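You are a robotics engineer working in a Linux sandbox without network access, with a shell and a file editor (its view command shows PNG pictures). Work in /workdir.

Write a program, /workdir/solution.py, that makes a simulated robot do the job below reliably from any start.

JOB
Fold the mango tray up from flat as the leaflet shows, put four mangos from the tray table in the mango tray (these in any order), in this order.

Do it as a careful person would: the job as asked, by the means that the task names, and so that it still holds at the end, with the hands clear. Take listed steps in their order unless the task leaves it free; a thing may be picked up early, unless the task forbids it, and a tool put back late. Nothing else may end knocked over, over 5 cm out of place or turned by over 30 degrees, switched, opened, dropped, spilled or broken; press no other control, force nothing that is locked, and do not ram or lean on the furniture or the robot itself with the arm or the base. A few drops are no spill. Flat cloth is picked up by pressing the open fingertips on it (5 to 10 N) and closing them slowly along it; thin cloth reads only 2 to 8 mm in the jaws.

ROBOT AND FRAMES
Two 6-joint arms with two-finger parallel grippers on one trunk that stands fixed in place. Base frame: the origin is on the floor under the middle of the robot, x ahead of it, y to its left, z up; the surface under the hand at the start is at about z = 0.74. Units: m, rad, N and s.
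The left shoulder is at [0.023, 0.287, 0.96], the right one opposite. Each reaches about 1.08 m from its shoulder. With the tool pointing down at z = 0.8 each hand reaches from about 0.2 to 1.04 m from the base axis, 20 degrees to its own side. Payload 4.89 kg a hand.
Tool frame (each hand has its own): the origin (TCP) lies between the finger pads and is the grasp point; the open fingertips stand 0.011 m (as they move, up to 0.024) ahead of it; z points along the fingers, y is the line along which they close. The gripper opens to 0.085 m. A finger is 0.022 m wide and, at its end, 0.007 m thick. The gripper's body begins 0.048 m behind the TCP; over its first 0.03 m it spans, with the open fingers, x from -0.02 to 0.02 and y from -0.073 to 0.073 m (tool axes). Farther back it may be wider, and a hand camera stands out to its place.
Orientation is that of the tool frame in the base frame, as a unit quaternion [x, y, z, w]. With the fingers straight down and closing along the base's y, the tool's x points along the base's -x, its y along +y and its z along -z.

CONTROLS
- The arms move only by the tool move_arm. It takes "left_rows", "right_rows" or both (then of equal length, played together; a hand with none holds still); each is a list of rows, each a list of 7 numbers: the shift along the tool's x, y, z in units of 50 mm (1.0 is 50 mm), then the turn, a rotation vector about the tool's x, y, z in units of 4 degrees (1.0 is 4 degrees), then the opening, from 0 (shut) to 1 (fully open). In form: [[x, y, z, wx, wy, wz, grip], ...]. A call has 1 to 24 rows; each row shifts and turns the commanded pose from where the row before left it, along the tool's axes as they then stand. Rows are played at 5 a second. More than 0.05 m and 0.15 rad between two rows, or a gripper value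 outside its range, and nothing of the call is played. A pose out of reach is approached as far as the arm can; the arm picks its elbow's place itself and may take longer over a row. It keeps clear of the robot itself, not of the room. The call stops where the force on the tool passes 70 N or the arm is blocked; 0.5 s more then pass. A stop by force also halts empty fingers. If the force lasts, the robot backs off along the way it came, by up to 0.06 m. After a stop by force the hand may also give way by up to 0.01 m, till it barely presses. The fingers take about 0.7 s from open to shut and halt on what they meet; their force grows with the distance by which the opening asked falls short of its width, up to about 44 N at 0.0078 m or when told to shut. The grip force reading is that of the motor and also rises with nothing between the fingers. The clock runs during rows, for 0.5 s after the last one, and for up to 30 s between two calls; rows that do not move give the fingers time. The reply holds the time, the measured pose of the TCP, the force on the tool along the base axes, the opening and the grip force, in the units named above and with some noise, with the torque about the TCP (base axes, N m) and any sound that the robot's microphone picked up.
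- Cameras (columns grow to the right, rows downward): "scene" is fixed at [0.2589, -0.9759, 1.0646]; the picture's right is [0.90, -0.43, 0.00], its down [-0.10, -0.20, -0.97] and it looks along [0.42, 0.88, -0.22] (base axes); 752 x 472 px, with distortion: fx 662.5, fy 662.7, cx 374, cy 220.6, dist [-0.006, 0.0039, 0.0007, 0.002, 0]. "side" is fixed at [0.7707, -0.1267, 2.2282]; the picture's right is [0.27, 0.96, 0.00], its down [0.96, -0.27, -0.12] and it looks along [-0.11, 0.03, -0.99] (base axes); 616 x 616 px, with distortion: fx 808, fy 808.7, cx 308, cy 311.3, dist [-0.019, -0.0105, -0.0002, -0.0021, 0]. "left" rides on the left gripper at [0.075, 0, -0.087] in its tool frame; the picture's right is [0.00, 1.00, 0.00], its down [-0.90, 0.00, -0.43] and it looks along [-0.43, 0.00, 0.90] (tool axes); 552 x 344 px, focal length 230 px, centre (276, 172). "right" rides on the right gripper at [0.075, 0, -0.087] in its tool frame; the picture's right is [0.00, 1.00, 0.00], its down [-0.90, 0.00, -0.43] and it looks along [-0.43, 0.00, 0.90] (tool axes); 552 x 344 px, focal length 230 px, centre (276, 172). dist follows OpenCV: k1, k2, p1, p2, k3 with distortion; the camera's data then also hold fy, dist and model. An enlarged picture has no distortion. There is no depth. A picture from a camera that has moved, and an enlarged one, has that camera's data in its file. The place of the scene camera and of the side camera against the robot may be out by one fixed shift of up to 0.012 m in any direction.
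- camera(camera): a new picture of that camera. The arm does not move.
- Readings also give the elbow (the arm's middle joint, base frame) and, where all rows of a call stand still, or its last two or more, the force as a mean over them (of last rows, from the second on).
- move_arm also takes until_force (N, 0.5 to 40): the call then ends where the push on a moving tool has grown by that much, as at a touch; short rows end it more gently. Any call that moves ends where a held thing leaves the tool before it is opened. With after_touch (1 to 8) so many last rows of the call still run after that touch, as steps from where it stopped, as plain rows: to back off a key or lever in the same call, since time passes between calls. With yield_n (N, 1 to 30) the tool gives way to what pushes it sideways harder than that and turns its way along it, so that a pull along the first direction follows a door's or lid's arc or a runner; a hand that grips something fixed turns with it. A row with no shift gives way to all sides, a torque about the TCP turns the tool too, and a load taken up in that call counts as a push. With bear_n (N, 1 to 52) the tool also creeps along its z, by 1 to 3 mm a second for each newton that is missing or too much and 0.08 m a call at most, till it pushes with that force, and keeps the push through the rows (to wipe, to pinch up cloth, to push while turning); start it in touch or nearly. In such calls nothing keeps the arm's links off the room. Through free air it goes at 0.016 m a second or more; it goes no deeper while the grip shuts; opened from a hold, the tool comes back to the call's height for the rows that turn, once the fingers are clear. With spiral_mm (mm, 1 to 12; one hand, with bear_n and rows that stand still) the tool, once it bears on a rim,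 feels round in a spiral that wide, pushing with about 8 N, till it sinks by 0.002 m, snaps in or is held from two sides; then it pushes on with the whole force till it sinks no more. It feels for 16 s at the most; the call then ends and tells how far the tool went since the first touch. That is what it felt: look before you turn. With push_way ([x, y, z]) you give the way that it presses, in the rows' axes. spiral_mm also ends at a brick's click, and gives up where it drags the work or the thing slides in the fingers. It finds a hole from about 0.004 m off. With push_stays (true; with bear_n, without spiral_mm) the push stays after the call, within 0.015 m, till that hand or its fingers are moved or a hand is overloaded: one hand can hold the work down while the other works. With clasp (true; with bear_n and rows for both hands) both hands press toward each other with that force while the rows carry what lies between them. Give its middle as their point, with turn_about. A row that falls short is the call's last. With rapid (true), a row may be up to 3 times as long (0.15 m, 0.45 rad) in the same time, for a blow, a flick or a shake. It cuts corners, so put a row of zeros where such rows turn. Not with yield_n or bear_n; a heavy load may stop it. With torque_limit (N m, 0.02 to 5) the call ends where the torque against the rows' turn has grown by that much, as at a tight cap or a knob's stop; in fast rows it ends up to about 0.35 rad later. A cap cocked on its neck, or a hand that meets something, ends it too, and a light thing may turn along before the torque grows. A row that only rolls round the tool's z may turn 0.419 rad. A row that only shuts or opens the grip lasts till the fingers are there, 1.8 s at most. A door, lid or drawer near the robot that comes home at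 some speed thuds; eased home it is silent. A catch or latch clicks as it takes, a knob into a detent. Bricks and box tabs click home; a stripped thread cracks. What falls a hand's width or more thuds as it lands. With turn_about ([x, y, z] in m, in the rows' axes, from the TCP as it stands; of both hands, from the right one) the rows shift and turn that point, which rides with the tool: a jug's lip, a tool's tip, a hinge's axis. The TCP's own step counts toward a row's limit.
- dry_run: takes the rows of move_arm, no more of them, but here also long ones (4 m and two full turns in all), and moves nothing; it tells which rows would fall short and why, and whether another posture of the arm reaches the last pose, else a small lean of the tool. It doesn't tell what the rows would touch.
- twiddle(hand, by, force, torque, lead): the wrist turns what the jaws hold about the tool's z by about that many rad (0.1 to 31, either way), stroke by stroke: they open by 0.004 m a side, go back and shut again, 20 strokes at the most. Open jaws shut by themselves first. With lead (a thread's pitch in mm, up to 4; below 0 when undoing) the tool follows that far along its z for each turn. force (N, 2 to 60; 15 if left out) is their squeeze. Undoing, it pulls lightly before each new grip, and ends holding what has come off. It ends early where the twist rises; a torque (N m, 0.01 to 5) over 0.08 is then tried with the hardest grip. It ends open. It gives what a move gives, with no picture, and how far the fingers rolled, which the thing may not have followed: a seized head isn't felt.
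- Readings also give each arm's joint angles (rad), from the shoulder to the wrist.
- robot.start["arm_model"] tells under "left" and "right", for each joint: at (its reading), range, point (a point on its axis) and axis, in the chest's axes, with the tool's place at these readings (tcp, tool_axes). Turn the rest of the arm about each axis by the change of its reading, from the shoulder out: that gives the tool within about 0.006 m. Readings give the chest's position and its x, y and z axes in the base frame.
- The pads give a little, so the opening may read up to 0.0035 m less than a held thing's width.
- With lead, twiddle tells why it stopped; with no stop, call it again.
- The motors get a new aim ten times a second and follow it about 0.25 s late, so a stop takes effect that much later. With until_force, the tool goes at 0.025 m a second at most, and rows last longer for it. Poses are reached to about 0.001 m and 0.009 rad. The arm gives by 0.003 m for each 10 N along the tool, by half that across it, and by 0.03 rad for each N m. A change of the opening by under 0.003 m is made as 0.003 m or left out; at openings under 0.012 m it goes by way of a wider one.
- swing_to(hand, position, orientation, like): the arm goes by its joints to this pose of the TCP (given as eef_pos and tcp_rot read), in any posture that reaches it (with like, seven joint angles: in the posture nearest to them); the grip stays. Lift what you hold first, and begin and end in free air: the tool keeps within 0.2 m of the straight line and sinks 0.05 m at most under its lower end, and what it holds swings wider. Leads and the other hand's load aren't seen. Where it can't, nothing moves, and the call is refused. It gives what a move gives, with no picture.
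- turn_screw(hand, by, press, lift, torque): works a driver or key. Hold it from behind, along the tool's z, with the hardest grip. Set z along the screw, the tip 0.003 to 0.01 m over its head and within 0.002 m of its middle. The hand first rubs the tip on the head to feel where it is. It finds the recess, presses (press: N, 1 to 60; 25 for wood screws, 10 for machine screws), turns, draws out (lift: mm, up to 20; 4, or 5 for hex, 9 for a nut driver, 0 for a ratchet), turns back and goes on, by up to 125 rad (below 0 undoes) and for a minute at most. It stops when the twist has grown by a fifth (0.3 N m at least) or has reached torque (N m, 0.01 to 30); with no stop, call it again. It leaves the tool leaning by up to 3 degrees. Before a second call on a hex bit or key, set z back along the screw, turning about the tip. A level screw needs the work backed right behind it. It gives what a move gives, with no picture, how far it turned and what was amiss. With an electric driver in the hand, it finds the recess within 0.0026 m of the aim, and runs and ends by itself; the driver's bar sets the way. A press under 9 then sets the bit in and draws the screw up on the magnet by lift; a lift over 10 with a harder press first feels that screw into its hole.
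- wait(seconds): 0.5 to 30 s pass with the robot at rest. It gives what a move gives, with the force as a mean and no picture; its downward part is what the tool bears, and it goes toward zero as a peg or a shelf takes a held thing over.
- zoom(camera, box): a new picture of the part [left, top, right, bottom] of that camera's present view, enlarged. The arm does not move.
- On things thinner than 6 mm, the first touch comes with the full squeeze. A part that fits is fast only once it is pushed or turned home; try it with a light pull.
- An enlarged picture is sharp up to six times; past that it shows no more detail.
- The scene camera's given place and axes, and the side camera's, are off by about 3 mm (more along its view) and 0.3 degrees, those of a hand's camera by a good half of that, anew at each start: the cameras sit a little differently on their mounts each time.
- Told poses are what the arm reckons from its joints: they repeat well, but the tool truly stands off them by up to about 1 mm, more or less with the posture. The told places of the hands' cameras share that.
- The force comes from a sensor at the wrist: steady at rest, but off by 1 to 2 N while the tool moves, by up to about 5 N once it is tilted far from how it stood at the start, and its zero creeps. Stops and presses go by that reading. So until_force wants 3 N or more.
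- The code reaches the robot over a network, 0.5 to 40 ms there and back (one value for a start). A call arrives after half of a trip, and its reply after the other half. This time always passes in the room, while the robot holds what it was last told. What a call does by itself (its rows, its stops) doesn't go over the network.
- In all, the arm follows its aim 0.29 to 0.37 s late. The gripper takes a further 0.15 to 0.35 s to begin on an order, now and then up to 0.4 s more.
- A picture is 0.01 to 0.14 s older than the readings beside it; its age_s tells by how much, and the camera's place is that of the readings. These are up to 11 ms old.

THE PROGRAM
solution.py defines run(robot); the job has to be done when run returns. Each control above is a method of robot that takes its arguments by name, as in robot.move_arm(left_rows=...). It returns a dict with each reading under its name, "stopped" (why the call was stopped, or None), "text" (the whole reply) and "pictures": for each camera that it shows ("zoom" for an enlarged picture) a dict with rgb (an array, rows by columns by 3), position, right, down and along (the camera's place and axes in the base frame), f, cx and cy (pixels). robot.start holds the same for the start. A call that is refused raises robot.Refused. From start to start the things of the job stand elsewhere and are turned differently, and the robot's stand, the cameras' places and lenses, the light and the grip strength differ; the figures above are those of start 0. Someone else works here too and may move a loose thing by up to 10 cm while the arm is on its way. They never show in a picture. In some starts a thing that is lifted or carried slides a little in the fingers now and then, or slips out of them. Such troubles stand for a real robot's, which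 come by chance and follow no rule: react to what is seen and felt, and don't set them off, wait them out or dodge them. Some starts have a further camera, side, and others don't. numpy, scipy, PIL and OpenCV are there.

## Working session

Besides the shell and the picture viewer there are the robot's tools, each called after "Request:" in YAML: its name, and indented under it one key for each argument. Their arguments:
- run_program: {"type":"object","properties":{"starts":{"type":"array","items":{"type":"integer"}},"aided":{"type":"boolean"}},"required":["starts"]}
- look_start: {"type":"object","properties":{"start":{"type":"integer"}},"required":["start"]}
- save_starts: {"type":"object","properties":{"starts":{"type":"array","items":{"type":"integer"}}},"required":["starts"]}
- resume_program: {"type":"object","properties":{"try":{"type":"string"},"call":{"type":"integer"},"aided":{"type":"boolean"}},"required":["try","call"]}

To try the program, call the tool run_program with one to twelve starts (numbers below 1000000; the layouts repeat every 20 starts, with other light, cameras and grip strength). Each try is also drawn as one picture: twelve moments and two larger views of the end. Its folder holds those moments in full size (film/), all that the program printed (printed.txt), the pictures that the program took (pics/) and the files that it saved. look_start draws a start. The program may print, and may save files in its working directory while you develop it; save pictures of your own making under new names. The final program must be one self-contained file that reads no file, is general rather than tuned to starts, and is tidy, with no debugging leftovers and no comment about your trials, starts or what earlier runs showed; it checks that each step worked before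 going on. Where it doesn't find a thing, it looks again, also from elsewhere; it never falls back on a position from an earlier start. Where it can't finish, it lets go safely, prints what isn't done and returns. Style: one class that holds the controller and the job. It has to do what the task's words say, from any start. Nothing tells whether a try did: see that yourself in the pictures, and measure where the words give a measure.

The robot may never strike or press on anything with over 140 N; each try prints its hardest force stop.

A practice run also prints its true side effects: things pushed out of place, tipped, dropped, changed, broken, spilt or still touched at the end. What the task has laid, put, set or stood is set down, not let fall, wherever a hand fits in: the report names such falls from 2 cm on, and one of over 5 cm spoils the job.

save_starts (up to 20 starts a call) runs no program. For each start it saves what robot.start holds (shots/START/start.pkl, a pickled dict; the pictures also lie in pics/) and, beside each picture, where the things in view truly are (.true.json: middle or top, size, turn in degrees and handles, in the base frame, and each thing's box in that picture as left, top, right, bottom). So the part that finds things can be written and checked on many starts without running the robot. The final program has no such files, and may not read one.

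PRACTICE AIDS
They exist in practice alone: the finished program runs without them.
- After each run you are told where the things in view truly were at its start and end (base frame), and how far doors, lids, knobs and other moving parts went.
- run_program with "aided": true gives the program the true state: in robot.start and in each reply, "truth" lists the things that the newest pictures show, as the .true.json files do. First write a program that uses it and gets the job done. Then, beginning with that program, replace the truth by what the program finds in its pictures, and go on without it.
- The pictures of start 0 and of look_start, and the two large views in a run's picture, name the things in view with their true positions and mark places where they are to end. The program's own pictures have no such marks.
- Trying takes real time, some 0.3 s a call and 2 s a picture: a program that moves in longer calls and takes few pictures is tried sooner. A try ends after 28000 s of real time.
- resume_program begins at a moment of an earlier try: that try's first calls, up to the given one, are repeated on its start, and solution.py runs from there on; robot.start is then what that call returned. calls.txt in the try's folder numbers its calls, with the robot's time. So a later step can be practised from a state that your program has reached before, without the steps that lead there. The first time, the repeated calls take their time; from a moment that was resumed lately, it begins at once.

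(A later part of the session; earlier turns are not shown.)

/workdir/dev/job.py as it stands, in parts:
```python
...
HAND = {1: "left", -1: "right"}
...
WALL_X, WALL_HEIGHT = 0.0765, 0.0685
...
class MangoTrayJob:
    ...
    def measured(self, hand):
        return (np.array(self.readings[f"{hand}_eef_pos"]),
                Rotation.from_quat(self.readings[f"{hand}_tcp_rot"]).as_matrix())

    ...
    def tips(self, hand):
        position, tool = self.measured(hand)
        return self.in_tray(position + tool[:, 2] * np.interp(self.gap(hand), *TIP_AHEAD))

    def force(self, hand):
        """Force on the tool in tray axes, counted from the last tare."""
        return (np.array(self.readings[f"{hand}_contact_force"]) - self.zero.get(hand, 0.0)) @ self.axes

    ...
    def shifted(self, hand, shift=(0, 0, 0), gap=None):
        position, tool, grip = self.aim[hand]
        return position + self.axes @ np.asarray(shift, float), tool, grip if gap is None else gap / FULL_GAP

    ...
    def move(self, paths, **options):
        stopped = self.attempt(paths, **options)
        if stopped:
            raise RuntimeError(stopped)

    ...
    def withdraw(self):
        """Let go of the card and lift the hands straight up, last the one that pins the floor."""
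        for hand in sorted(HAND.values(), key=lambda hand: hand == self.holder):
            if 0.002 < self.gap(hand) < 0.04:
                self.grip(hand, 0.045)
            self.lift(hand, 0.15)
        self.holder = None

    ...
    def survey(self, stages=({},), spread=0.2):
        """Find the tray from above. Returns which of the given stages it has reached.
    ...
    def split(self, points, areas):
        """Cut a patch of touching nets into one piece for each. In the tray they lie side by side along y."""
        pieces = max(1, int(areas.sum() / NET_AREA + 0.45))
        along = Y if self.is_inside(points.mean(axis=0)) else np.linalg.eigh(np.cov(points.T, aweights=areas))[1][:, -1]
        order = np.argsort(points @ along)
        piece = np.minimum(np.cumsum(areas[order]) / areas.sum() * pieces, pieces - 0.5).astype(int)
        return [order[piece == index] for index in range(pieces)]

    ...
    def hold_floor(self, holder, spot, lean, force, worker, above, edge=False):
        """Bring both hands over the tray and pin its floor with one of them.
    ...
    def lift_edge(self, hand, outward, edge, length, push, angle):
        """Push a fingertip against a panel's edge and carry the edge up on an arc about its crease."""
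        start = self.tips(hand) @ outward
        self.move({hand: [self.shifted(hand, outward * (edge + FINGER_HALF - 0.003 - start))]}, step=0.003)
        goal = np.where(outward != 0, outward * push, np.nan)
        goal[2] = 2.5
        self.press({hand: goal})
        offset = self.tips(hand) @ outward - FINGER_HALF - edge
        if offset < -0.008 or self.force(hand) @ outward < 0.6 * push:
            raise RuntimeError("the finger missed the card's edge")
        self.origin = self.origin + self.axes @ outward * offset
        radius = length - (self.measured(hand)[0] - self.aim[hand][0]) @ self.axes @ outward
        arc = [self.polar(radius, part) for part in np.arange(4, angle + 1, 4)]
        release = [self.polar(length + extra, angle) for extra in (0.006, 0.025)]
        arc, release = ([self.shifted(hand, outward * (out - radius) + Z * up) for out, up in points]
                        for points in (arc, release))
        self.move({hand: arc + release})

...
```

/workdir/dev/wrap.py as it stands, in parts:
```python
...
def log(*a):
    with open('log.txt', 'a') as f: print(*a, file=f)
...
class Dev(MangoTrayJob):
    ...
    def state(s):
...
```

View /tmp/edge.png

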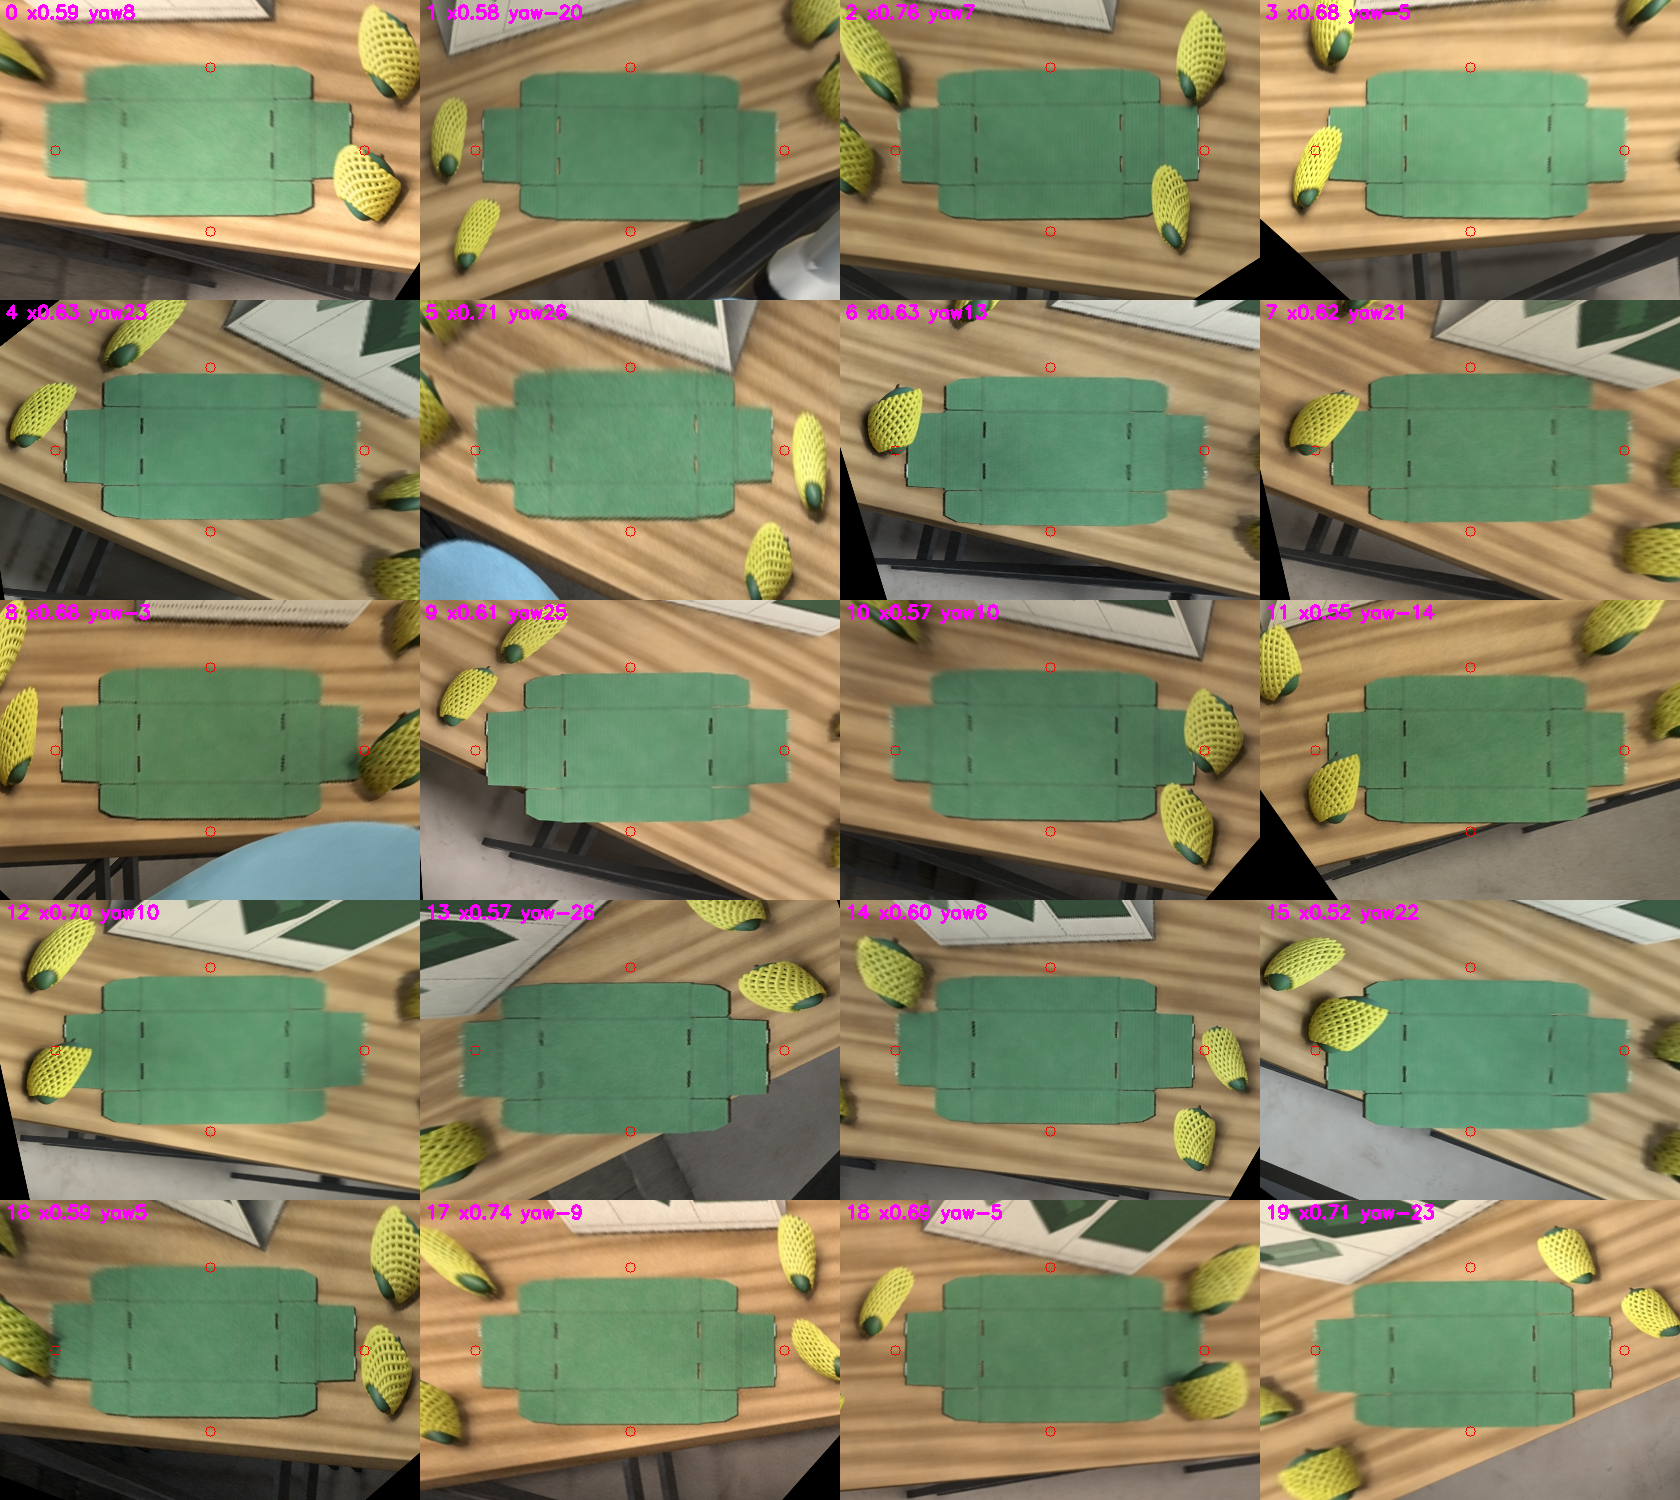

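```bash
cd /workdir; cat dev/exp.sh; cat dev/explib.py | head -60; python3 - <<'E'
import glob,re,collections
offs=collections.defaultdict(list)
for f in sorted(glob.glob('/workdir/runs/0[4-7]*/log.txt')):
    L=open(f).read().splitlines()
    for i,l in enumerate(L):
        m=re.match(r'lift_edge #\d+ t\d+ (left|right) \[\s*(\S+)\s+(\S+)\s+\S+\] (\S+)',l)
        if not m: continue
        h=m[1][0]; o=(float(m[2]),float(m[3])); edge=float(m[4])*1000
        k=i+1
        while k<len(L) and re.match(r'  #\d+ t\d+ move_ n(\d+)',L[k]) and int(re.match(r'  #\d+ t\d+ move_ n(\d+)',L[k])[1])<12: k+=1
        mm=re.search(r'[%s%s]\[\s*(-?\d+)\s+(-?\d+)\s+(-?\d+)\]'%(h,h.upper()),L[k-1])
        if mm and k<len(L) and L[k].startswith('  #'): offs[round(edge)].append(round(int(mm[1])*o[0]+int(mm[2])*o[1]-11-edge))
for e,v in offs.items(): print(e,sorted(collections.Counter(v).items()))
E
```

```text
#!/bin/bash
cat /workdir/dev/job.py /workdir/dev/wrap.py /workdir/dev/explib.py - > /workdir/solution.py

def folded(robot, origin, yaw):
    """A job resumed with the tray folded."""
    j = Dev(robot); j.table_felt = True
    j.robot.start = dict(j.robot.start, arm_model={'left': {'point': [[0.06, 0.42, 0]]}, 'right': {'point': [[0.06, -0.42, 0]]}}); j.robot.start['chest position'] = [0, 0, 0.96]
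    j.origin = np.array([*origin, 0.74]); j.yaw = yaw
    j.shape.update({k: (90, 90, 90) if k[0] == 'end' else 88 for k in j.shape})
    j.aim = {h: (*j.measured(h), min(1, j.gap(h) / FULL_GAP)) for h in HAND.values()}
    return j
def loose(j, end):
    j.survey(spread=0.125)
    return min((m for m in j.mangos() if not j.is_inside(m['at']) and m['at'][1] * end > 0), key=lambda m: np.linalg.norm(m['at']))
def shove(j, end, put, roll, start, goal, m=None):
    """Set a mango down and push it against something."""
    m = m or loose(j, end); j.stand_aside(-end); hand, _ = j.pick(m)
    j.carry(hand, put, roll=roll); j.set_down(hand, put, 0.0, roll=roll)
    j.move({hand: [j.pose(*start, 0.12, roll=roll), j.pose(*start, 0.02, roll=roll)]})
    j.attempt({hand: [j.pose(*goal, 0.02, roll=roll)]}, guard=6); j.move({hand: [j.pose(*start, 0.02, roll=roll)]}); j.withdraw()
145 [(-2, 6), (-1, 13), (0, 28), (1, 18), (2, 5), (5, 2)]
290 [(-6, 1), (-4, 1), (-2, 12), (0, 32), (2, 15), (4, 3)]
```

```bash
cd /workdir; python3 - <<'E'
p='dev/job.py'; s=open(p).read()
old='''        """Push a fingertip against a panel's edge and carry the edge up on an arc about its crease."""
        start = self.tips(hand) @ outward
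'''
new='''        """Push a fingertip against a panel's edge and carry the edge up on an arc about its crease.

        A finger that has found no table under it first comes back up, so as to pass over the table's edge.
        """
        sunk = -self.tips(hand)[2]
        if sunk > 0.0005 and self.force(hand)[2] < 2:
            self.move({hand: [self.shifted(hand, Z * (sunk + 0.0007))]})
        start = self.tips(hand) @ outward
'''
assert old in s
open(p,'w').write(s.replace(old,new))
E
cat > dev/e_edge.py <<'E'
def run(robot):
    j = Dev(robot); j.table_felt = True
    j.robot.start = dict(j.robot.start, arm_model={'left': {'point': [[0.06, 0.42, 0]]}, 'right': {'point': [[0.06, -0.42, 0]]}}); j.robot.start['chest position'] = [0, 0, 0.96]
    j.aim = {h: (*j.measured(h), 0.0) for h in HAND.values()}
    j.origin = np.array([0.547, -0.034, 0.74]); j.yaw = -13.8
    j.shape.update({('wall', 1): 84, ('ear', 1, 1): -38, ('ear', 1, -1): -38})
    j.survey()
    edge = WALL_X + WALL_HEIGHT
    for dy in (0, -0.012, -0.024, -0.04, 0.008, 0.0, -0.006, -0.018):
        log('=== dy', dy)
        try:
            j.hold_floor('right', (0.035, -0.025 + dy), -30, (8, None, 38), 'left', (-edge - 0.019, -0.015 + dy, 0), edge=True)
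            real = j.move
            def spy(paths, **o):
                if len(paths.get('left', ())) > 2:
                    arc = paths['left'][:-2]
                    real({'left': arc}); j.robot.camera(camera='scene'); log('   LIFTED', j.state()[:40])
                    print(dy, [w for w in j.state().split() if w.startswith('fw')])
                    real({'left': paths['left'][-2:]})
                else: real(paths, **o)
            j.move = spy
            try: j.lift_edge('left', -X, edge, WALL_HEIGHT, 22, 12)
            finally: j.move = real
        except RuntimeError as e: print(dy, e)
        j.withdraw(); j.survey()
E
dev/exp.sh < dev/e_edge.py; sed -n 40,44p runs/071_start58211/calls.txt
```

```text
40 66.4 s move_arm
41 66.4 s camera
42 66.4 s camera
43 69.1 s move_arm
44 69.1 s camera
```

Request:
resume_program:
  try: "071_start58211"
  call: 40
  aided: true

```text
start 58211: the program ran to its end; ended at 261 s after 172 calls; force stops 0; side effects: none; picture: runs/072_start58211/film.png
truly, at the start (base frame, m): mango tray middle [0.55, -0.036, 0.741], turned -104.0 degrees; mango middle [0.773, 0.346, 0.765], turned 32.0 degrees; mango tray inside top [0.554, -0.037, 0.743], turned -104.0 degrees; mango middle [0.712, -0.309, 0.765], turned -21.0 degrees; mango middle [0.523, 0.292, 0.765], turned -5.0 degrees; mango middle [0.525, -0.403, 0.765], turned -24.0 degrees; mango tray left outer wall middle [0.593, 0.142, 0.741], turned to 0.0 degrees (shut 90.0, open 0.0); mango tray left front ear middle [0.486, 0.165, 0.741], turned to 0.0 degrees (shut 90.0, open 0.0); mango tray left wall top middle [0.602, 0.178, 0.741], turned to 0.0 degrees (shut 90.0, open 0.0); mango tray left inner wall middle [0.611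, 0.215, 0.741], turned to 0.0 degrees (shut 90.0, open 0.0); mango tray right outer wall middle [0.507, -0.214, 0.741], turned to 0.0 degrees (shut 90.0, open 0.0); mango tray right wall top middle [0.498, -0.251, 0.741], turned to 0.0 degrees (shut 90.0, open 0.0); mango tray right inner wall middle [0.489, -0.287, 0.741], turned to 0.0 degrees (shut 90.0, open 0.0); mango tray left back ear middle [0.699, 0.113, 0.741], turned to 0.0 degrees (shut 90.0, open 0.0); mango tray right back ear middle [0.614, -0.237, 0.741], turned to 0.0 degrees (shut 90.0, open 0.0); mango tray right front ear middle [0.401, -0.185, 0.741], turned to 0.0 degrees (shut 90.0, open 0.0)
truly, at the end (base frame, m): mango tray middle [0.55, -0.035, 0.741], turned -104.0 degrees; mango middle [0.53, 0.33, 0.765], turned -6.0 degrees; mango tray inside top [0.554, -0.036, 0.743], turned -104.0 degrees; mango middle [0.712, -0.309, 0.765], turned -21.0 degrees; mango middle [0.773, 0.346, 0.765], turned 32.0 degrees; mango middle [0.525, -0.403, 0.765], turned -24.0 degrees; mango tray right back ear middle [0.606, -0.227, 0.772], turned to -37.5 degrees (shut 90.0, open 0.0); mango tray right wall top middle [0.496, -0.249, 0.742], turned to -0.0 degrees (shut 90.0, open 0.0); mango tray right outer wall middle [0.505, -0.212, 0.742], turned to 0.0 degrees (shut 90.0, open 0.0); mango tray left front ear middle [0.487, 0.166, 0.742], turned to 0.0 degrees (shut 90.0, open 0.0); mango tray right inner wall middle [0.487, -0.285, 0.742], turned to -0.0 degrees (shut 90.0, open 0.0); mango tray left outer wall middle [0.595, 0.143, 0.742], turned to 0.0 degrees (shut 90.0, open 0.0); mango tray left wall top middle [0.604, 0.179, 0.742], turned to -0.0 degrees (shut 90.0, open 0.0); mango tray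 left inner wall middle [0.613, 0.216, 0.742], turned to -0.0 degrees (shut 90.0, open 0.0); mango tray right front ear middle [0.399, -0.182, 0.742], turned to 0.0 degrees (shut 90.0, open 0.0); mango tray left back ear middle [0.69, 0.108, 0.772], turned to -37.5 degrees (shut 90.0, open 0.0)
truly, parts that move: mango tray left outer wall turns from 90 (shut) to 0 (open) degrees: 0 at the start, 0 to 0 on the way, 0 at the end; mango tray left front ear turns from 90 (shut) to 0 (open) degrees: 0 at the start, 0 to 0 on the way, 0 at the end; mango tray left wall top turns from 90 (shut) to 0 (open) degrees: 0 at the start, 0 to 0 on the way, -0 at the end; mango tray left inner wall turns from 90 (shut) to 0 (open) degrees: 0 at the start, 0 to 0 on the way, -0 at the end; mango tray right outer wall turns from 90 (shut) to 0 (open) degrees: 0 at the start, 0 to 0 on the way, 0 at the end; mango tray right wall top turns from 90 (shut) to 0 (open) degrees: 0 at the start, 0 to 0 on the way, -0 at the end; mango tray right inner wall turns from 90 (shut) to 0 (open) degrees: 0 at the start, 0 to 0 on the way, -0 at the end; mango tray left back ear turns from 90 (shut) to 0 (open) degrees: 0 at the start, -78.8 to 0 on the way, -37.5 at the end
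0 ['fw=9']
-0.012 ['fw=9']
-0.024 ['fw=10']
-0.04 ['fw=9']
0.008 ['fw=9']
0.0 ['fw=8']
-0.006 ['fw=9']
-0.018 ['fw=10']
```

```bash
cd /workdir; cp dev/job_v7.py solution.py; awk '/^=== dy/{print} /^lift_edge/{p=1; print prev} /LIFTED/{p=0} p&&/^  #/{print} {prev=$0}' runs/072_start58211/log.txt | cut -c1-110
```

```text
=== dy 0
  #11 t79 move_ n1 L[-164  -15   -2] F[0 0 0] g0.0/19 R[ 35 -25   4] F[10 -2 35] g0.0/12 
  #12 t80 move_ n1 L[-165  -15    1] F[ 0 -1  0] g0.0/18 r[ 35 -25   4] F[10 -2 35] g0.0/12 
  #13 t81 move_ n4 L[-154  -14    1] F[-2  1  0] g0.0/12 r[ 35 -25   4] F[10 -2 36] g0.0/13 
  #14 t82 move_ n2 L[-154  -14    1] F[-21   1   6] g0.0/12 r[ 35 -25   4] F[11 -2 35] g0.0/13 
  #15 t83 move_ n1 L[-154  -14    1] F[-20   1   4] g0.0/12 r[ 35 -25   4] F[11 -2 35] g0.0/12 
  #16 t84 move_ n1 L[-154  -14    1] F[-20   1   4] g0.0/12 r[ 35 -25   4] F[10 -2 35] g0.0/12 
  #17 t85 move_ n3 L[-155  -14   11] F[-20  -1  -1] g0.0/12 r[ 33 -24   4] F[11 -2 35] g0.0/13 
=== dy -0.012
  #32 t103 move_ n1 L[-164  -26   -4] F[ 0 -1 -1] g0.0/18 R[ 35 -37   4] F[ 9 -1 34] g0.0/13 
  #33 t104 move_ n1 L[-164  -26    1] F[0 0 0] g0.0/18 r[ 35 -37   4] F[ 9 -1 35] g0.0/13 
  #34 t105 move_ n4 L[-154  -26    0] F[-3 -1  0] g0.0/12 r[ 35 -37   4] F[ 9 -1 35] g0.0/12 
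  #35 t106 move_ n2 L[-154  -26    0] F[-19   1   6] g0.0/12 r[ 35 -37   4] F[ 9  0 34] g0.0/13 
  #36 t107 move_ n1 L[-154  -26    0] F[-21   2   5] g0.0/12 r[ 35 -37   4] F[10 -1 34] g0.0/12 
  #37 t108 move_ n1 L[-154  -26    0] F[-22  -1   2] g0.0/11 r[ 35 -37   4] F[10  0 34] g0.0/12 
  #38 t109 move_ n3 L[-155  -26   11] F[-21  -2  -1] g0.0/12 r[ 33 -37   4] F[10 -1 34] g0.0/13 
=== dy -0.024
  #53 t127 move_ n1 L[-164  -39   -3] F[0 0 0] g0.0/17 r[ 36 -49   3] F[ 7 -3 38] g0.0/12 
  #54 t128 move_ n1 L[-163  -40    1] F[ 0  0 -1] g0.0/18 r[ 36 -49   3] F[ 7 -3 37] g0.0/12 
  #55 t129 move_ n4 L[-155  -40    1] F[-3 -1  0] g0.0/12 r[ 36 -49   3] F[ 6 -2 38] g0.0/13 
  #56 t130 move_ n2 L[-155  -40    1] F[-18   1   6] g0.0/12 r[ 36 -49   3] F[ 7 -3 37] g0.0/14 
  #57 t131 move_ n1 L[-155  -40    1] F[-21  -1   4] g0.0/12 r[ 36 -49   3] F[ 7 -2 37] g0.0/13 
  #58 t132 move_ n1 L[-155  -40    1] F[-23   0   2] g0.0/12 r[ 36 -49   3] F[ 8 -3 37] g0.0/13 
  #59 t133 move_ n3 L[-154  -40   13] F[-20   0  -1] g0.0/12 r[ 35 -49   3] F[ 8 -3 37] g0.0/13 
=== dy -0.04
  #74 t151 move_ n1 L[-165  -55   -3] F[1 0 0] g0.0/18 R[ 36 -65   4] F[ 8 -2 38] g0.0/12 
  #75 t152 move_ n1 L[-164  -55    0] F[ 0  0 -1] g0.0/18 r[ 36 -65   4] F[ 7 -2 38] g0.0/13 
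  #76 t154 move_ n4 L[-155  -56    0] F[-5  0  1] g0.0/12 r[ 35 -65   4] F[ 8 -2 37] g0.0/12 
  #77 t155 move_ n2 L[-155  -56    0] F[-18  -3   6] g0.0/12 r[ 35 -65   4] F[ 8 -1 37] g0.0/13 
  #78 t156 move_ n1 L[-155  -55    0] F[-21  -1   4] g0.0/12 r[ 36 -65   4] F[ 8 -1 37] g0.0/13 
  #79 t156 move_ n1 L[-155  -55    0] F[-20  -2   2] g0.0/12 r[ 36 -65   4] F[ 8 -1 37] g0.0/13 
  #80 t157 move_ n1 L[-155  -56    0] F[-23   0   2] g0.0/12 r[ 36 -64   4] F[ 8 -1 37] g0.0/12 
  #81 t159 move_ n3 L[-155  -55   11] F[-22   0  -1] g0.0/13 r[ 34 -64   4] F[ 9 -1 37] g0.0/12 
=== dy 0.008
  #96 t176 move_ n1 L[-165   -6   -3] F[0 0 0] g0.0/17 R[ 35 -16   4] F[ 7 -2 38] g0.0/12 
  #97 t177 move_ n1 L[-165   -7    1] F[0 0 0] g0.0/18 r[ 35 -16   4] F[ 7 -2 38] g0.0/13 
  #98 t179 move_ n4 L[-154   -6    1] F[-3  0  1] g0.0/12 r[ 35 -16   4] F[ 7 -2 38] g0.0/13 
  #99 t180 move_ n2 L[-154   -6    1] F[-18   1   6] g0.0/12 r[ 35 -16   4] F[ 8 -2 37] g0.0/13 
  #100 t180 move_ n1 L[-154   -6    1] F[-21   2   5] g0.0/12 r[ 35 -16   4] F[ 8 -2 37] g0.0/12 
  #101 t181 move_ n1 L[-154   -6    1] F[-20   1   2] g0.0/12 r[ 35 -16   4] F[ 8 -2 37] g0.0/12 
  #102 t183 move_ n3 L[-155   -6   12] F[-21   0  -1] g0.0/12 r[ 34 -16   4] F[ 8 -2 37] g0.0/12 
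=== dy 0.0
  #117 t200 move_ n1 L[-165  -15   -2] F[ 0 -1  0] g0.0/18 R[ 35 -25   4] F[ 8 -4 38] g0.0/13 
  #118 t201 move_ n1 L[-165  -15    0] F[0 0 0] g0.0/18 r[ 35 -25   4] F[ 8 -4 38] g0.0/13 
  #119 t203 move_ n4 L[-154  -15    0] F[-7  0  3] g0.0/12 r[ 35 -25   4] F[ 8 -5 38] g0.0/12 
  #120 t204 move_ n2 L[-154  -15    1] F[-18   0   3] g0.0/12 r[ 35 -25   4] F[ 9 -4 37] g0.0/13 
  #121 t205 move_ n1 L[-154  -15    1] F[-22  -1   4] g0.0/12 r[ 35 -25   4] F[ 9 -4 37] g0.0/12 
  #122 t206 move_ n3 L[-155  -15   11] F[-21  -1  -1] g0.0/13 r[ 33 -25   4] F[ 9 -4 38] g0.0/13 
=== dy -0.006
  #137 t223 move_ n1 L[-164  -21   -3] F[0 0 0] g0.0/18 R[ 36 -31   3] F[ 8 -2 36] g0.0/12 
  #138 t224 move_ n1 L[-164  -21    0] F[0 0 0] g0.0/17 r[ 36 -31   3] F[ 8 -2 37] g0.0/13 
  #139 t226 move_ n4 L[-154  -21    1] F[-6  0  2] g0.0/12 r[ 36 -31   3] F[ 8 -2 36] g0.0/13 
  #140 t227 move_ n2 L[-154  -21    1] F[-18   1   6] g0.0/12 r[ 36 -31   3] F[ 8 -3 36] g0.0/13 
  #141 t228 move_ n1 L[-154  -21    1] F[-20   2   5] g0.0/12 r[ 36 -31   3] F[ 9 -2 35] g0.0/13 
  #142 t229 move_ n1 L[-154  -21    1] F[-20  -1   2] g0.0/12 r[ 36 -31   3] F[ 9 -2 35] g0.0/13 
  #143 t230 move_ n3 L[-155  -21   12] F[-20   1  -1] g0.0/12 r[ 34 -31   3] F[ 8 -2 36] g0.0/12 
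=== dy -0.018
  #158 t247 move_ n1 l[-163  -33   -2] F[0 0 1] g0.0/18 R[ 35 -42   3] F[ 9 -1 37] g0.0/13 
  #159 t248 move_ n1 L[-164  -33    1] F[-1 -1  0] g0.0/18 r[ 35 -42   3] F[ 9 -1 37] g0.0/13 
  #160 t250 move_ n4 L[-155  -33    1] F[-6 -1  1] g0.0/12 r[ 35 -42   4] F[ 9  0 37] g0.0/12 
  #161 t251 move_ n2 L[-155  -33    1] F[-19   0   7] g0.0/12 r[ 35 -42   4] F[10  0 36] g0.0/12 
  #162 t252 move_ n1 L[-155  -33    1] F[-21   0   5] g0.0/12 r[ 35 -42   4] F[10  0 36] g0.0/13 
  #163 t252 move_ n1 L[-155  -33    1] F[-20   0   3] g0.0/12 r[ 35 -42   4] F[10  0 36] g0.0/12 
  #164 t253 move_ n1 L[-155  -33    1] F[-24  -2   3] g0.0/12 r[ 35 -42   4] F[10  0 36] g0.0/13 
  #165 t254 move_ n3 L[-155  -33   12] F[-21  -2  -1] g0.0/12 r[ 33 -42   4] F[10  0 36] g0.0/12 
```

```bash
cd /workdir; cp dev/job.py dev/job_v8.py; cp dev/job.py solution.py; md5sum solution.py; python3 -m pyflakes solution.py 2>&1 | head; awk 'length>120' solution.py | wc -l
```

```text
8e797ebecf2ded8b9b1bc4615fe39daf  solution.py
python3.13: No module named pyflakes
0
```

Request:
run_program:
  starts: [160011,271311,382231,493101,504209,615313,726415,837502,948604,159706,260818,371919]

```text
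start 160011: the program ran to its end; ended at 467 s after 287 calls; force stops 0; side effects: none; picture: runs/073_start160011/film.png
truly, at the start (base frame, m): mango tray middle [0.55, -0.036, 0.741], turned -104.0 degrees; mango middle [0.773, 0.346, 0.765], turned 32.0 degrees; mango tray inside top [0.554, -0.037, 0.743], turned -104.0 degrees; mango middle [0.712, -0.309, 0.765], turned -21.0 degrees; mango middle [0.523, 0.292, 0.765], turned -5.0 degrees; mango middle [0.525, -0.403, 0.765], turned -24.0 degrees; mango tray right inner wall middle [0.489, -0.287, 0.741], turned to 0.0 degrees (shut 90.0, open 0.0); mango tray right wall top middle [0.498, -0.251, 0.741], turned to 0.0 degrees (shut 90.0, open 0.0); mango tray left outer wall middle [0.593, 0.142, 0.741], turned to 0.0 degrees (shut 90.0, open 0.0); mango tray left front ear middle [0.486, 0.165, 0.741], turned to 0.0 degrees (shut 90.0, open 0.0); mango tray right back ear middle [0.614, -0.237, 0.741], turned to 0.0 degrees (shut 90.0, open 0.0); mango tray left wall top middle [0.602, 0.178, 0.741], turned to 0.0 degrees (shut 90.0, open 0.0); mango tray right outer wall middle [0.507, -0.214, 0.741], turned to 0.0 degrees (shut 90.0, open 0.0); mango tray left inner wall middle [0.611, 0.215, 0.741], turned to 0.0 degrees (shut 90.0, open 0.0); mango tray left back ear middle [0.699, 0.113, 0.741], turned to 0.0 degrees (shut 90.0, open 0.0); mango tray right front ear middle [0.401, -0.185, 0.741], turned to 0.0 degrees (shut 90.0, open 0.0)
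truly, at the end (base frame, m): mango tray middle [0.559, -0.036, 0.741], turned -103.0 degrees; mango middle [0.58, 0.071, 0.769], turned -11.0 degrees; mango tray inside top [0.563, -0.037, 0.743], turned -103.0 degrees; mango middle [0.543, -0.083, 0.769], turned -14.0 degrees; mango middle [0.534, -0.143, 0.769], turned -14.0 degrees; mango middle [0.564, -0.005, 0.768], turned -13.0 degrees; mango tray right wall top middle [0.527, -0.177, 0.811], turned to 90.0 degrees (shut 90.0, open 0.0); mango tray left wall top middle [0.592, 0.106, 0.811], turned to 87.8 degrees (shut 90.0, open 0.0); mango tray right inner wall middle [0.528, -0.174, 0.776], turned to 89.4 degrees (shut 90.0, open 0.0); mango tray right outer wall middle [0.526, -0.18, 0.776], turned to 89.6 degrees (shut 90.0, open 0.0); mango tray right front ear middle [0.486, -0.168, 0.775], turned to 89.6 degrees (shut 90.0, open 0.0); mango tray left front ear middle [0.551, 0.115, 0.775], turned to 89.6 degrees (shut 90.0, open 0.0); mango tray right back ear middle [0.568, -0.187, 0.775], turned to 89.6 degrees (shut 90.0, open 0.0); mango tray left inner wall middle [0.591, 0.102, 0.777], turned to 91.6 degrees (shut 90.0, open 0.0); mango tray left outer wall middle [0.593, 0.109, 0.776], turned to 89.6 degrees (shut 90.0, open 0.0); mango tray front wall middle [0.484, -0.018, 0.776], turned to 89.3 degrees (shut 90.0, open 0.0)
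truly, parts that move: mango tray right inner wall turns from 90 (shut) to 0 (open) degrees: 0 at the start, 0 to 138 on the way, 89.4 at the end; mango tray right wall top turns from 90 (shut) to 0 (open) degrees: 0 at the start, -0.5 to 91.1 on the way, 90 at the end; mango tray left outer wall turns from 90 (shut) to 0 (open) degrees: 0 at the start, 0 to 90.4 on the way, 89.6 at the end; mango tray left front ear turns from 90 (shut) to 0 (open) degrees: 0 at the start, -74.6 to 90 on the way, 89.6 at the end; mango tray right back ear turns from 90 (shut) to 0 (open) degrees: 0 at the start, -78.8 to 90.1 on the way, 89.6 at the end; mango tray left wall top turns from 90 (shut) to 0 (open) degrees: 0 at the start, -0.4 to 89.9 on the way, 87.8 at the end; mango tray right outer wall turns from 90 (shut) to 0 (open) degrees: 0 at the start, 0 to 90.4 on the way, 89.6 at the end; mango tray left inner wall turns from 90 (shut) to 0 (open) degrees: 0 at the start, 0 to 124.9 on the way, 91.6 at the end
The tray is folded and holds four mangos.

start 271311: the program ran to its end; ended at 456 s after 290 calls; force stops 0; side effects: none; picture: runs/073_start271311/film.png
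truly, at the start (base frame, m): mango tray middle [0.55, -0.036, 0.741], turned -104.0 degrees; mango middle [0.773, 0.346, 0.765], turned 32.0 degrees; mango tray inside top [0.554, -0.037, 0.743], turned -104.0 degrees; mango middle [0.712, -0.309, 0.765], turned -21.0 degrees; mango middle [0.523, 0.292, 0.765], turned -5.0 degrees; mango middle [0.525, -0.403, 0.765], turned -24.0 degrees; mango tray left inner wall middle [0.611, 0.215, 0.741], turned to 0.0 degrees (shut 90.0, open 0.0); mango tray left wall top middle [0.602, 0.178, 0.741], turned to 0.0 degrees (shut 90.0, open 0.0); mango tray right back ear middle [0.614, -0.237, 0.741], turned to 0.0 degrees (shut 90.0, open 0.0); mango tray left outer wall middle [0.593, 0.142, 0.741], turned to 0.0 degrees (shut 90.0, open 0.0); mango tray left back ear middle [0.699, 0.113, 0.741], turned to 0.0 degrees (shut 90.0, open 0.0); mango tray right inner wall middle [0.489, -0.287, 0.741], turned to 0.0 degrees (shut 90.0, open 0.0); mango tray right wall top middle [0.498, -0.251, 0.741], turned to 0.0 degrees (shut 90.0, open 0.0); mango tray right outer wall middle [0.507, -0.214, 0.741], turned to 0.0 degrees (shut 90.0, open 0.0); mango tray left front ear middle [0.486, 0.165, 0.741], turned to 0.0 degrees (shut 90.0, open 0.0); mango tray back wall middle [0.658, -0.062, 0.741], turned to 0.0 degrees (shut 90.0, open 0.0)
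truly, at the end (base frame, m): mango tray middle [0.554, -0.034, 0.741], turned -103.0 degrees; mango middle [0.575, 0.073, 0.769], turned -10.0 degrees; mango tray inside top [0.558, -0.034, 0.743], turned -103.0 degrees; mango middle [0.539, -0.081, 0.769], turned -13.0 degrees; mango middle [0.53, -0.141, 0.769], turned -14.0 degrees; mango middle [0.56, -0.003, 0.768], turned -13.0 degrees; mango tray right wall top middle [0.523, -0.175, 0.811], turned to 88.1 degrees (shut 90.0, open 0.0); mango tray left wall top middle [0.586, 0.108, 0.811], turned to 89.0 degrees (shut 90.0, open 0.0); mango tray right inner wall middle [0.523, -0.172, 0.777], turned to 91.3 degrees (shut 90.0, open 0.0); mango tray right outer wall middle [0.522, -0.179, 0.776], turned to 89.6 degrees (shut 90.0, open 0.0); mango tray right front ear middle [0.482, -0.166, 0.775], turned to 89.6 degrees (shut 90.0, open 0.0); mango tray left front ear middle [0.545, 0.117, 0.775], turned to 89.6 degrees (shut 90.0, open 0.0); mango tray right back ear middle [0.564, -0.184, 0.775], turned to 89.6 degrees (shut 90.0, open 0.0); mango tray left inner wall middle [0.585, 0.104, 0.777], turned to 90.4 degrees (shut 90.0, open 0.0); mango tray left outer wall middle [0.587, 0.111, 0.776], turned to 89.6 degrees (shut 90.0, open 0.0); mango tray front wall middle [0.479, -0.017, 0.776], turned to 89.3 degrees (shut 90.0, open 0.0)
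truly, parts that move: mango tray left inner wall turns from 90 (shut) to 0 (open) degrees: 0 at the start, 0 to 120.9 on the way, 90.4 at the end; mango tray left wall top turns from 90 (shut) to 0 (open) degrees: 0 at the start, -0.3 to 91.3 on the way, 89 at the end; mango tray right back ear turns from 90 (shut) to 0 (open) degrees: 0 at the start, -78.8 to 90 on the way, 89.6 at the end; mango tray left outer wall turns from 90 (shut) to 0 (open) degrees: 0 at the start, 0 to 90.4 on the way, 89.6 at the end; mango tray left back ear turns from 90 (shut) to 0 (open) degrees: 0 at the start, -78.9 to 90.5 on the way, 89.6 at the end; mango tray right inner wall turns from 90 (shut) to 0 (open) degrees: 0 at the start, 0 to 138.3 on the way, 91.3 at the end; mango tray right wall top turns from 90 (shut) to 0 (open) degrees: 0 at the start, -0.5 to 89.6 on the way, 88.1 at the end; mango tray right outer wall turns from 90 (shut) to 0 (open) degrees: 0 at the start, -0.5 to 90.5 on the way, 89.6 at the end
The tray is folded and holds four mangos.

start 382231: the program ran to its end; ended at 425 s after 270 calls; force stops 0; side effects: none; picture: runs/073_start382231/film.png
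truly, at the start (base frame, m): mango tray middle [0.55, -0.036, 0.741], turned -104.0 degrees; mango middle [0.773, 0.346, 0.765], turned 32.0 degrees; mango tray inside top [0.554, -0.037, 0.743], turned -104.0 degrees; mango middle [0.712, -0.309, 0.765], turned -21.0 degrees; mango middle [0.523, 0.292, 0.765], turned -5.0 degrees; mango middle [0.525, -0.403, 0.765], turned -24.0 degrees; mango tray right back ear middle [0.614, -0.237, 0.741], turned to 0.0 degrees (shut 90.0, open 0.0); mango tray right inner wall middle [0.489, -0.287, 0.741], turned to 0.0 degrees (shut 90.0, open 0.0); mango tray right wall top middle [0.498, -0.251, 0.741], turned to 0.0 degrees (shut 90.0, open 0.0); mango tray right outer wall middle [0.507, -0.214, 0.741], turned to 0.0 degrees (shut 90.0, open 0.0); mango tray left inner wall middle [0.611, 0.215, 0.741], turned to 0.0 degrees (shut 90.0, open 0.0); mango tray left wall top middle [0.602, 0.178, 0.741], turned to 0.0 degrees (shut 90.0, open 0.0); mango tray left outer wall middle [0.593, 0.142, 0.741], turned to 0.0 degrees (shut 90.0, open 0.0); mango tray left back ear middle [0.699, 0.113, 0.741], turned to 0.0 degrees (shut 90.0, open 0.0); mango tray right front ear middle [0.401, -0.185, 0.741], turned to 0.0 degrees (shut 90.0, open 0.0); mango tray left front ear middle [0.486, 0.165, 0.741], turned to 0.0 degrees (shut 90.0, open 0.0)
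truly, at the end (base frame, m): mango tray middle [0.551, -0.033, 0.741], turned -104.0 degrees; mango middle [0.574, 0.073, 0.769], turned -12.0 degrees; mango tray inside top [0.554, -0.034, 0.743], turned -104.0 degrees; mango middle [0.524, -0.14, 0.769], turned -14.0 degrees; mango middle [0.535, -0.08, 0.769], turned -15.0 degrees; mango middle [0.555, 0.0, 0.768], turned -14.0 degrees; mango tray right wall top middle [0.516, -0.174, 0.811], turned to 86.0 degrees (shut 90.0, open 0.0); mango tray left wall top middle [0.585, 0.108, 0.811], turned to 88.4 degrees (shut 90.0, open 0.0); mango tray right inner wall middle [0.517, -0.171, 0.777], turned to 93.4 degrees (shut 90.0, open 0.0); mango tray right outer wall middle [0.515, -0.178, 0.776], turned to 89.6 degrees (shut 90.0, open 0.0); mango tray right front ear middle [0.475, -0.164, 0.775], turned to 89.6 degrees (shut 90.0, open 0.0); mango tray left front ear middle [0.545, 0.118, 0.775], turned to 89.6 degrees (shut 90.0, open 0.0); mango tray right back ear middle [0.557, -0.184, 0.775], turned to 89.6 degrees (shut 90.0, open 0.0); mango tray left inner wall middle [0.584, 0.104, 0.777], turned to 91.0 degrees (shut 90.0, open 0.0); mango tray left outer wall middle [0.586, 0.111, 0.776], turned to 89.6 degrees (shut 90.0, open 0.0); mango tray front wall middle [0.476, -0.015, 0.776], turned to 89.2 degrees (shut 90.0, open 0.0)
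truly, parts that move: mango tray right back ear turns from 90 (shut) to 0 (open) degrees: 0 at the start, -78.8 to 90.1 on the way, 89.6 at the end; mango tray right inner wall turns from 90 (shut) to 0 (open) degrees: 0 at the start, -0.1 to 137.7 on the way, 93.4 at the end; mango tray right wall top turns from 90 (shut) to 0 (open) degrees: 0 at the start, -0.3 to 87.3 on the way, 86 at the end; mango tray right outer wall turns from 90 (shut) to 0 (open) degrees: 0 at the start, 0 to 90.4 on the way, 89.6 at the end; mango tray left inner wall turns from 90 (shut) to 0 (open) degrees: 0 at the start, 0 to 124.5 on the way, 91 at the end; mango tray left wall top turns from 90 (shut) to 0 (open) degrees: 0 at the start, -0.2 to 90.5 on the way, 88.4 at the end; mango tray left outer wall turns from 90 (shut) to 0 (open) degrees: 0 at the start, 0 to 90.5 on the way, 89.6 at the end; mango tray left back ear turns from 90 (shut) to 0 (open) degrees: 0 at the start, -78.8 to 90.1 on the way, 89.6 at the end
The tray is folded and holds four mangos.

start 493101: the program ran to its end; ended at 511 s after 318 calls; force stops 0; side effects: none; picture: runs/073_start493101/film.png
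truly, at the start (base frame, m): mango tray middle [0.58, 0.04, 0.741], turned 70.0 degrees; mango middle [0.69, -0.366, 0.765], turned 3.0 degrees; mango tray inside top [0.577, 0.042, 0.743], turned 70.0 degrees; mango middle [0.687, 0.398, 0.765], turned -21.0 degrees; mango middle [0.521, -0.361, 0.765], turned 14.0 degrees; mango middle [0.501, 0.413, 0.765], turned -44.0 degrees; mango tray right back ear middle [0.54, 0.247, 0.741], turned to 0.0 degrees (shut 90.0, open 0.0); mango tray left front ear middle [0.621, -0.166, 0.741], turned to 0.0 degrees (shut 90.0, open 0.0); mango tray left inner wall middle [0.49, -0.202, 0.741], turned to 0.0 degrees (shut 90.0, open 0.0); mango tray right wall top middle [0.657, 0.248, 0.741], turned to 0.0 degrees (shut 90.0, open 0.0); mango tray right inner wall middle [0.67, 0.282, 0.741], turned to 0.0 degrees (shut 90.0, open 0.0); mango tray right outer wall middle [0.644, 0.212, 0.741], turned to 0.0 degrees (shut 90.0, open 0.0); mango tray left wall top middle [0.503, -0.167, 0.741], turned to 0.0 degrees (shut 90.0, open 0.0); mango tray left outer wall middle [0.517, -0.131, 0.741], turned to 0.0 degrees (shut 90.0, open 0.0); mango tray back wall middle [0.476, 0.079, 0.741], turned to 0.0 degrees (shut 90.0, open 0.0); mango tray right front ear middle [0.746, 0.171, 0.741], turned to 0.0 degrees (shut 90.0, open 0.0)
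truly, at the end (base frame, m): mango tray middle [0.584, 0.044, 0.741], turned 69.0 degrees; mango middle [0.617, 0.148, 0.768], turned -14.0 degrees; mango tray inside top [0.581, 0.046, 0.743], turned 69.0 degrees; mango middle [0.539, -0.055, 0.769], turned -24.0 degrees; mango middle [0.601, 0.092, 0.769], turned -21.0 degrees; mango middle [0.574, 0.019, 0.768], turned -20.0 degrees; mango tray left wall top middle [0.532, -0.091, 0.811], turned to 86.4 degrees (shut 90.0, open 0.0); mango tray right wall top middle [0.637, 0.18, 0.81], turned to 91.3 degrees (shut 90.0, open 0.0); mango tray left inner wall middle [0.533, -0.087, 0.777], turned to 93.0 degrees (shut 90.0, open 0.0); mango tray left outer wall middle [0.53, -0.094, 0.776], turned to 89.6 degrees (shut 90.0, open 0.0); mango tray left front ear middle [0.571, -0.106, 0.775], turned to 89.6 degrees (shut 90.0, open 0.0); mango tray right back ear middle [0.598, 0.195, 0.775], turned to 89.6 degrees (shut 90.0, open 0.0); mango tray left back ear middle [0.492, -0.076, 0.775], turned to 89.6 degrees (shut 90.0, open 0.0); mango tray right inner wall middle [0.636, 0.176, 0.776], turned to 88.1 degrees (shut 90.0, open 0.0); mango tray right outer wall middle [0.638, 0.183, 0.776], turned to 89.6 degrees (shut 90.0, open 0.0); mango tray back wall middle [0.513, 0.072, 0.776], turned to 89.3 degrees (shut 90.0, open 0.0)
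truly, parts that move: mango tray right back ear turns from 90 (shut) to 0 (open) degrees: 0 at the start, -74.6 to 90 on the way, 89.6 at the end; mango tray left front ear turns from 90 (shut) to 0 (open) degrees: 0 at the start, -78.8 to 90.1 on the way, 89.6 at the end; mango tray left inner wall turns from 90 (shut) to 0 (open) degrees: 0 at the start, 0 to 138.4 on the way, 93 at the end; mango tray right wall top turns from 90 (shut) to 0 (open) degrees: 0 at the start, -0.5 to 93 on the way, 91.3 at the end; mango tray right inner wall turns from 90 (shut) to 0 (open) degrees: 0 at the start, 0 to 125.3 on the way, 88.1 at the end; mango tray right outer wall turns from 90 (shut) to 0 (open) degrees: 0 at the start, 0 to 90.4 on the way, 89.6 at the end; mango tray left wall top turns from 90 (shut) to 0 (open) degrees: 0 at the start, -0.3 to 88.9 on the way, 86.4 at the end; mango tray left outer wall turns from 90 (shut) to 0 (open) degrees: 0 at the start, 0 to 90.4 on the way, 89.6 at the end
Folding the right end wall: the tabs did not click home.
The tray is folded and holds four mangos.

start 504209: the program ran to its end; ended at 423 s after 265 calls; force stops 0; side effects: none; picture: runs/073_start504209/film.png
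truly, at the start (base frame, m): mango tray middle [0.613, 0.007, 0.741], turned -65.0 degrees; mango middle [0.607, -0.433, 0.765], turned 3.0 degrees; mango tray inside top [0.616, 0.009, 0.743], turned -65.0 degrees; mango middle [0.701, 0.311, 0.765], turned -17.0 degrees; mango middle [0.831, -0.351, 0.765], turned -30.0 degrees; mango middle [0.545, 0.372, 0.765], turned -5.0 degrees; mango tray left outer wall middle [0.534, 0.172, 0.741], turned to 0.0 degrees (shut 90.0, open 0.0); mango tray left wall top middle [0.518, 0.207, 0.741], turned to 0.0 degrees (shut 90.0, open 0.0); mango tray left inner wall middle [0.501, 0.24, 0.741], turned to 0.0 degrees (shut 90.0, open 0.0); mango tray left front ear middle [0.436, 0.122, 0.741], turned to 0.0 degrees (shut 90.0, open 0.0); mango tray left back ear middle [0.634, 0.217, 0.741], turned to 0.0 degrees (shut 90.0, open 0.0); mango tray right front ear middle [0.591, -0.202, 0.741], turned to 0.0 degrees (shut 90.0, open 0.0); mango tray front wall middle [0.512, -0.041, 0.741], turned to 0.0 degrees (shut 90.0, open 0.0); mango tray back wall middle [0.713, 0.055, 0.741], turned to 0.0 degrees (shut 90.0, open 0.0); mango tray right outer wall middle [0.691, -0.158, 0.741], turned to 0.0 degrees (shut 90.0, open 0.0); mango tray right wall top middle [0.708, -0.192, 0.741], turned to 0.0 degrees (shut 90.0, open 0.0)
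truly, at the end (base frame, m): mango tray middle [0.616, 0.007, 0.741], turned -64.0 degrees; mango middle [0.567, 0.103, 0.768], turned 35.0 degrees; mango tray inside top [0.62, 0.009, 0.743], turned -64.0 degrees; mango middle [0.662, -0.093, 0.769], turned 25.0 degrees; mango middle [0.594, 0.053, 0.769], turned 26.0 degrees; mango middle [0.625, -0.023, 0.768], turned 27.0 degrees; mango tray left wall top middle [0.553, 0.138, 0.811], turned to 89.8 degrees (shut 90.0, open 0.0); mango tray right wall top middle [0.679, -0.124, 0.811], turned to 89.7 degrees (shut 90.0, open 0.0); mango tray left inner wall middle [0.555, 0.134, 0.776], turned to 89.6 degrees (shut 90.0, open 0.0); mango tray left outer wall middle [0.552, 0.141, 0.776], turned to 89.6 degrees (shut 90.0, open 0.0); mango tray left back ear middle [0.591, 0.156, 0.775], turned to 89.6 degrees (shut 90.0, open 0.0); mango tray left front ear middle [0.515, 0.12, 0.775], turned to 89.6 degrees (shut 90.0, open 0.0); mango tray right front ear middle [0.641, -0.142, 0.775], turned to 89.6 degrees (shut 90.0, open 0.0); mango tray front wall middle [0.547, -0.026, 0.776], turned to 89.3 degrees (shut 90.0, open 0.0); mango tray right inner wall middle [0.677, -0.121, 0.776], turned to 89.7 degrees (shut 90.0, open 0.0); mango tray right outer wall middle [0.68, -0.127, 0.776], turned to 89.6 degrees (shut 90.0, open 0.0)
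truly, parts that move: mango tray left outer wall turns from 90 (shut) to 0 (open) degrees: 0 at the start, 0 to 90.4 on the way, 89.6 at the end; mango tray left wall top turns from 90 (shut) to 0 (open) degrees: 0 at the start, -0.5 to 91.3 on the way, 89.8 at the end; mango tray left inner wall turns from 90 (shut) to 0 (open) degrees: 0 at the start, 0 to 125 on the way, 89.6 at the end; mango tray left front ear turns from 90 (shut) to 0 (open) degrees: 0 at the start, -76.9 to 90 on the way, 89.6 at the end; mango tray left back ear turns from 90 (shut) to 0 (open) degrees: 0 at the start, -78.7 to 90 on the way, 89.6 at the end; mango tray right front ear turns from 90 (shut) to 0 (open) degrees: 0 at the start, -76.9 to 90 on the way, 89.6 at the end; mango tray front wall turns from 90 (shut) to 0 (open) degrees: 0 at the start, 0 to 161.5 on the way, 89.3 at the end; mango tray back wall turns from 90 (shut) to 0 (open) degrees: 0 at the start, 0 to 161.7 on the way, 89.3 at the end
The tray is folded and holds four mangos.

start 615313: the program ran to its end; ended at 388 s after 245 calls; force stops 0; side effects: none; picture: runs/073_start615313/film.png
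truly, at the start (base frame, m): mango tray middle [0.572, -0.054, 0.741], turned -116.0 degrees; mango middle [0.54, -0.45, 0.765], turned 22.0 degrees; mango tray inside top [0.576, -0.056, 0.743], turned -116.0 degrees; mango middle [0.548, 0.259, 0.765], turned -4.0 degrees; mango middle [0.724, -0.425, 0.765], turned -5.0 degrees; mango middle [0.748, 0.352, 0.765], turned 3.0 degrees; mango tray right back ear middle [0.592, -0.264, 0.741], turned to 0.0 degrees (shut 90.0, open 0.0); mango tray left front ear middle [0.553, 0.156, 0.741], turned to 0.0 degrees (shut 90.0, open 0.0); mango tray left inner wall middle [0.686, 0.178, 0.741], turned to 0.0 degrees (shut 90.0, open 0.0); mango tray left wall top middle [0.669, 0.145, 0.741], turned to 0.0 degrees (shut 90.0, open 0.0); mango tray left outer wall middle [0.653, 0.11, 0.741], turned to 0.0 degrees (shut 90.0, open 0.0); mango tray right wall top middle [0.476, -0.253, 0.741], turned to 0.0 degrees (shut 90.0, open 0.0); mango tray right inner wall middle [0.459, -0.286, 0.741], turned to 0.0 degrees (shut 90.0, open 0.0); mango tray right outer wall middle [0.492, -0.218, 0.741], turned to 0.0 degrees (shut 90.0, open 0.0); mango tray back wall middle [0.672, -0.103, 0.741], turned to 0.0 degrees (shut 90.0, open 0.0); mango tray left back ear middle [0.75, 0.06, 0.741], turned to 0.0 degrees (shut 90.0, open 0.0)
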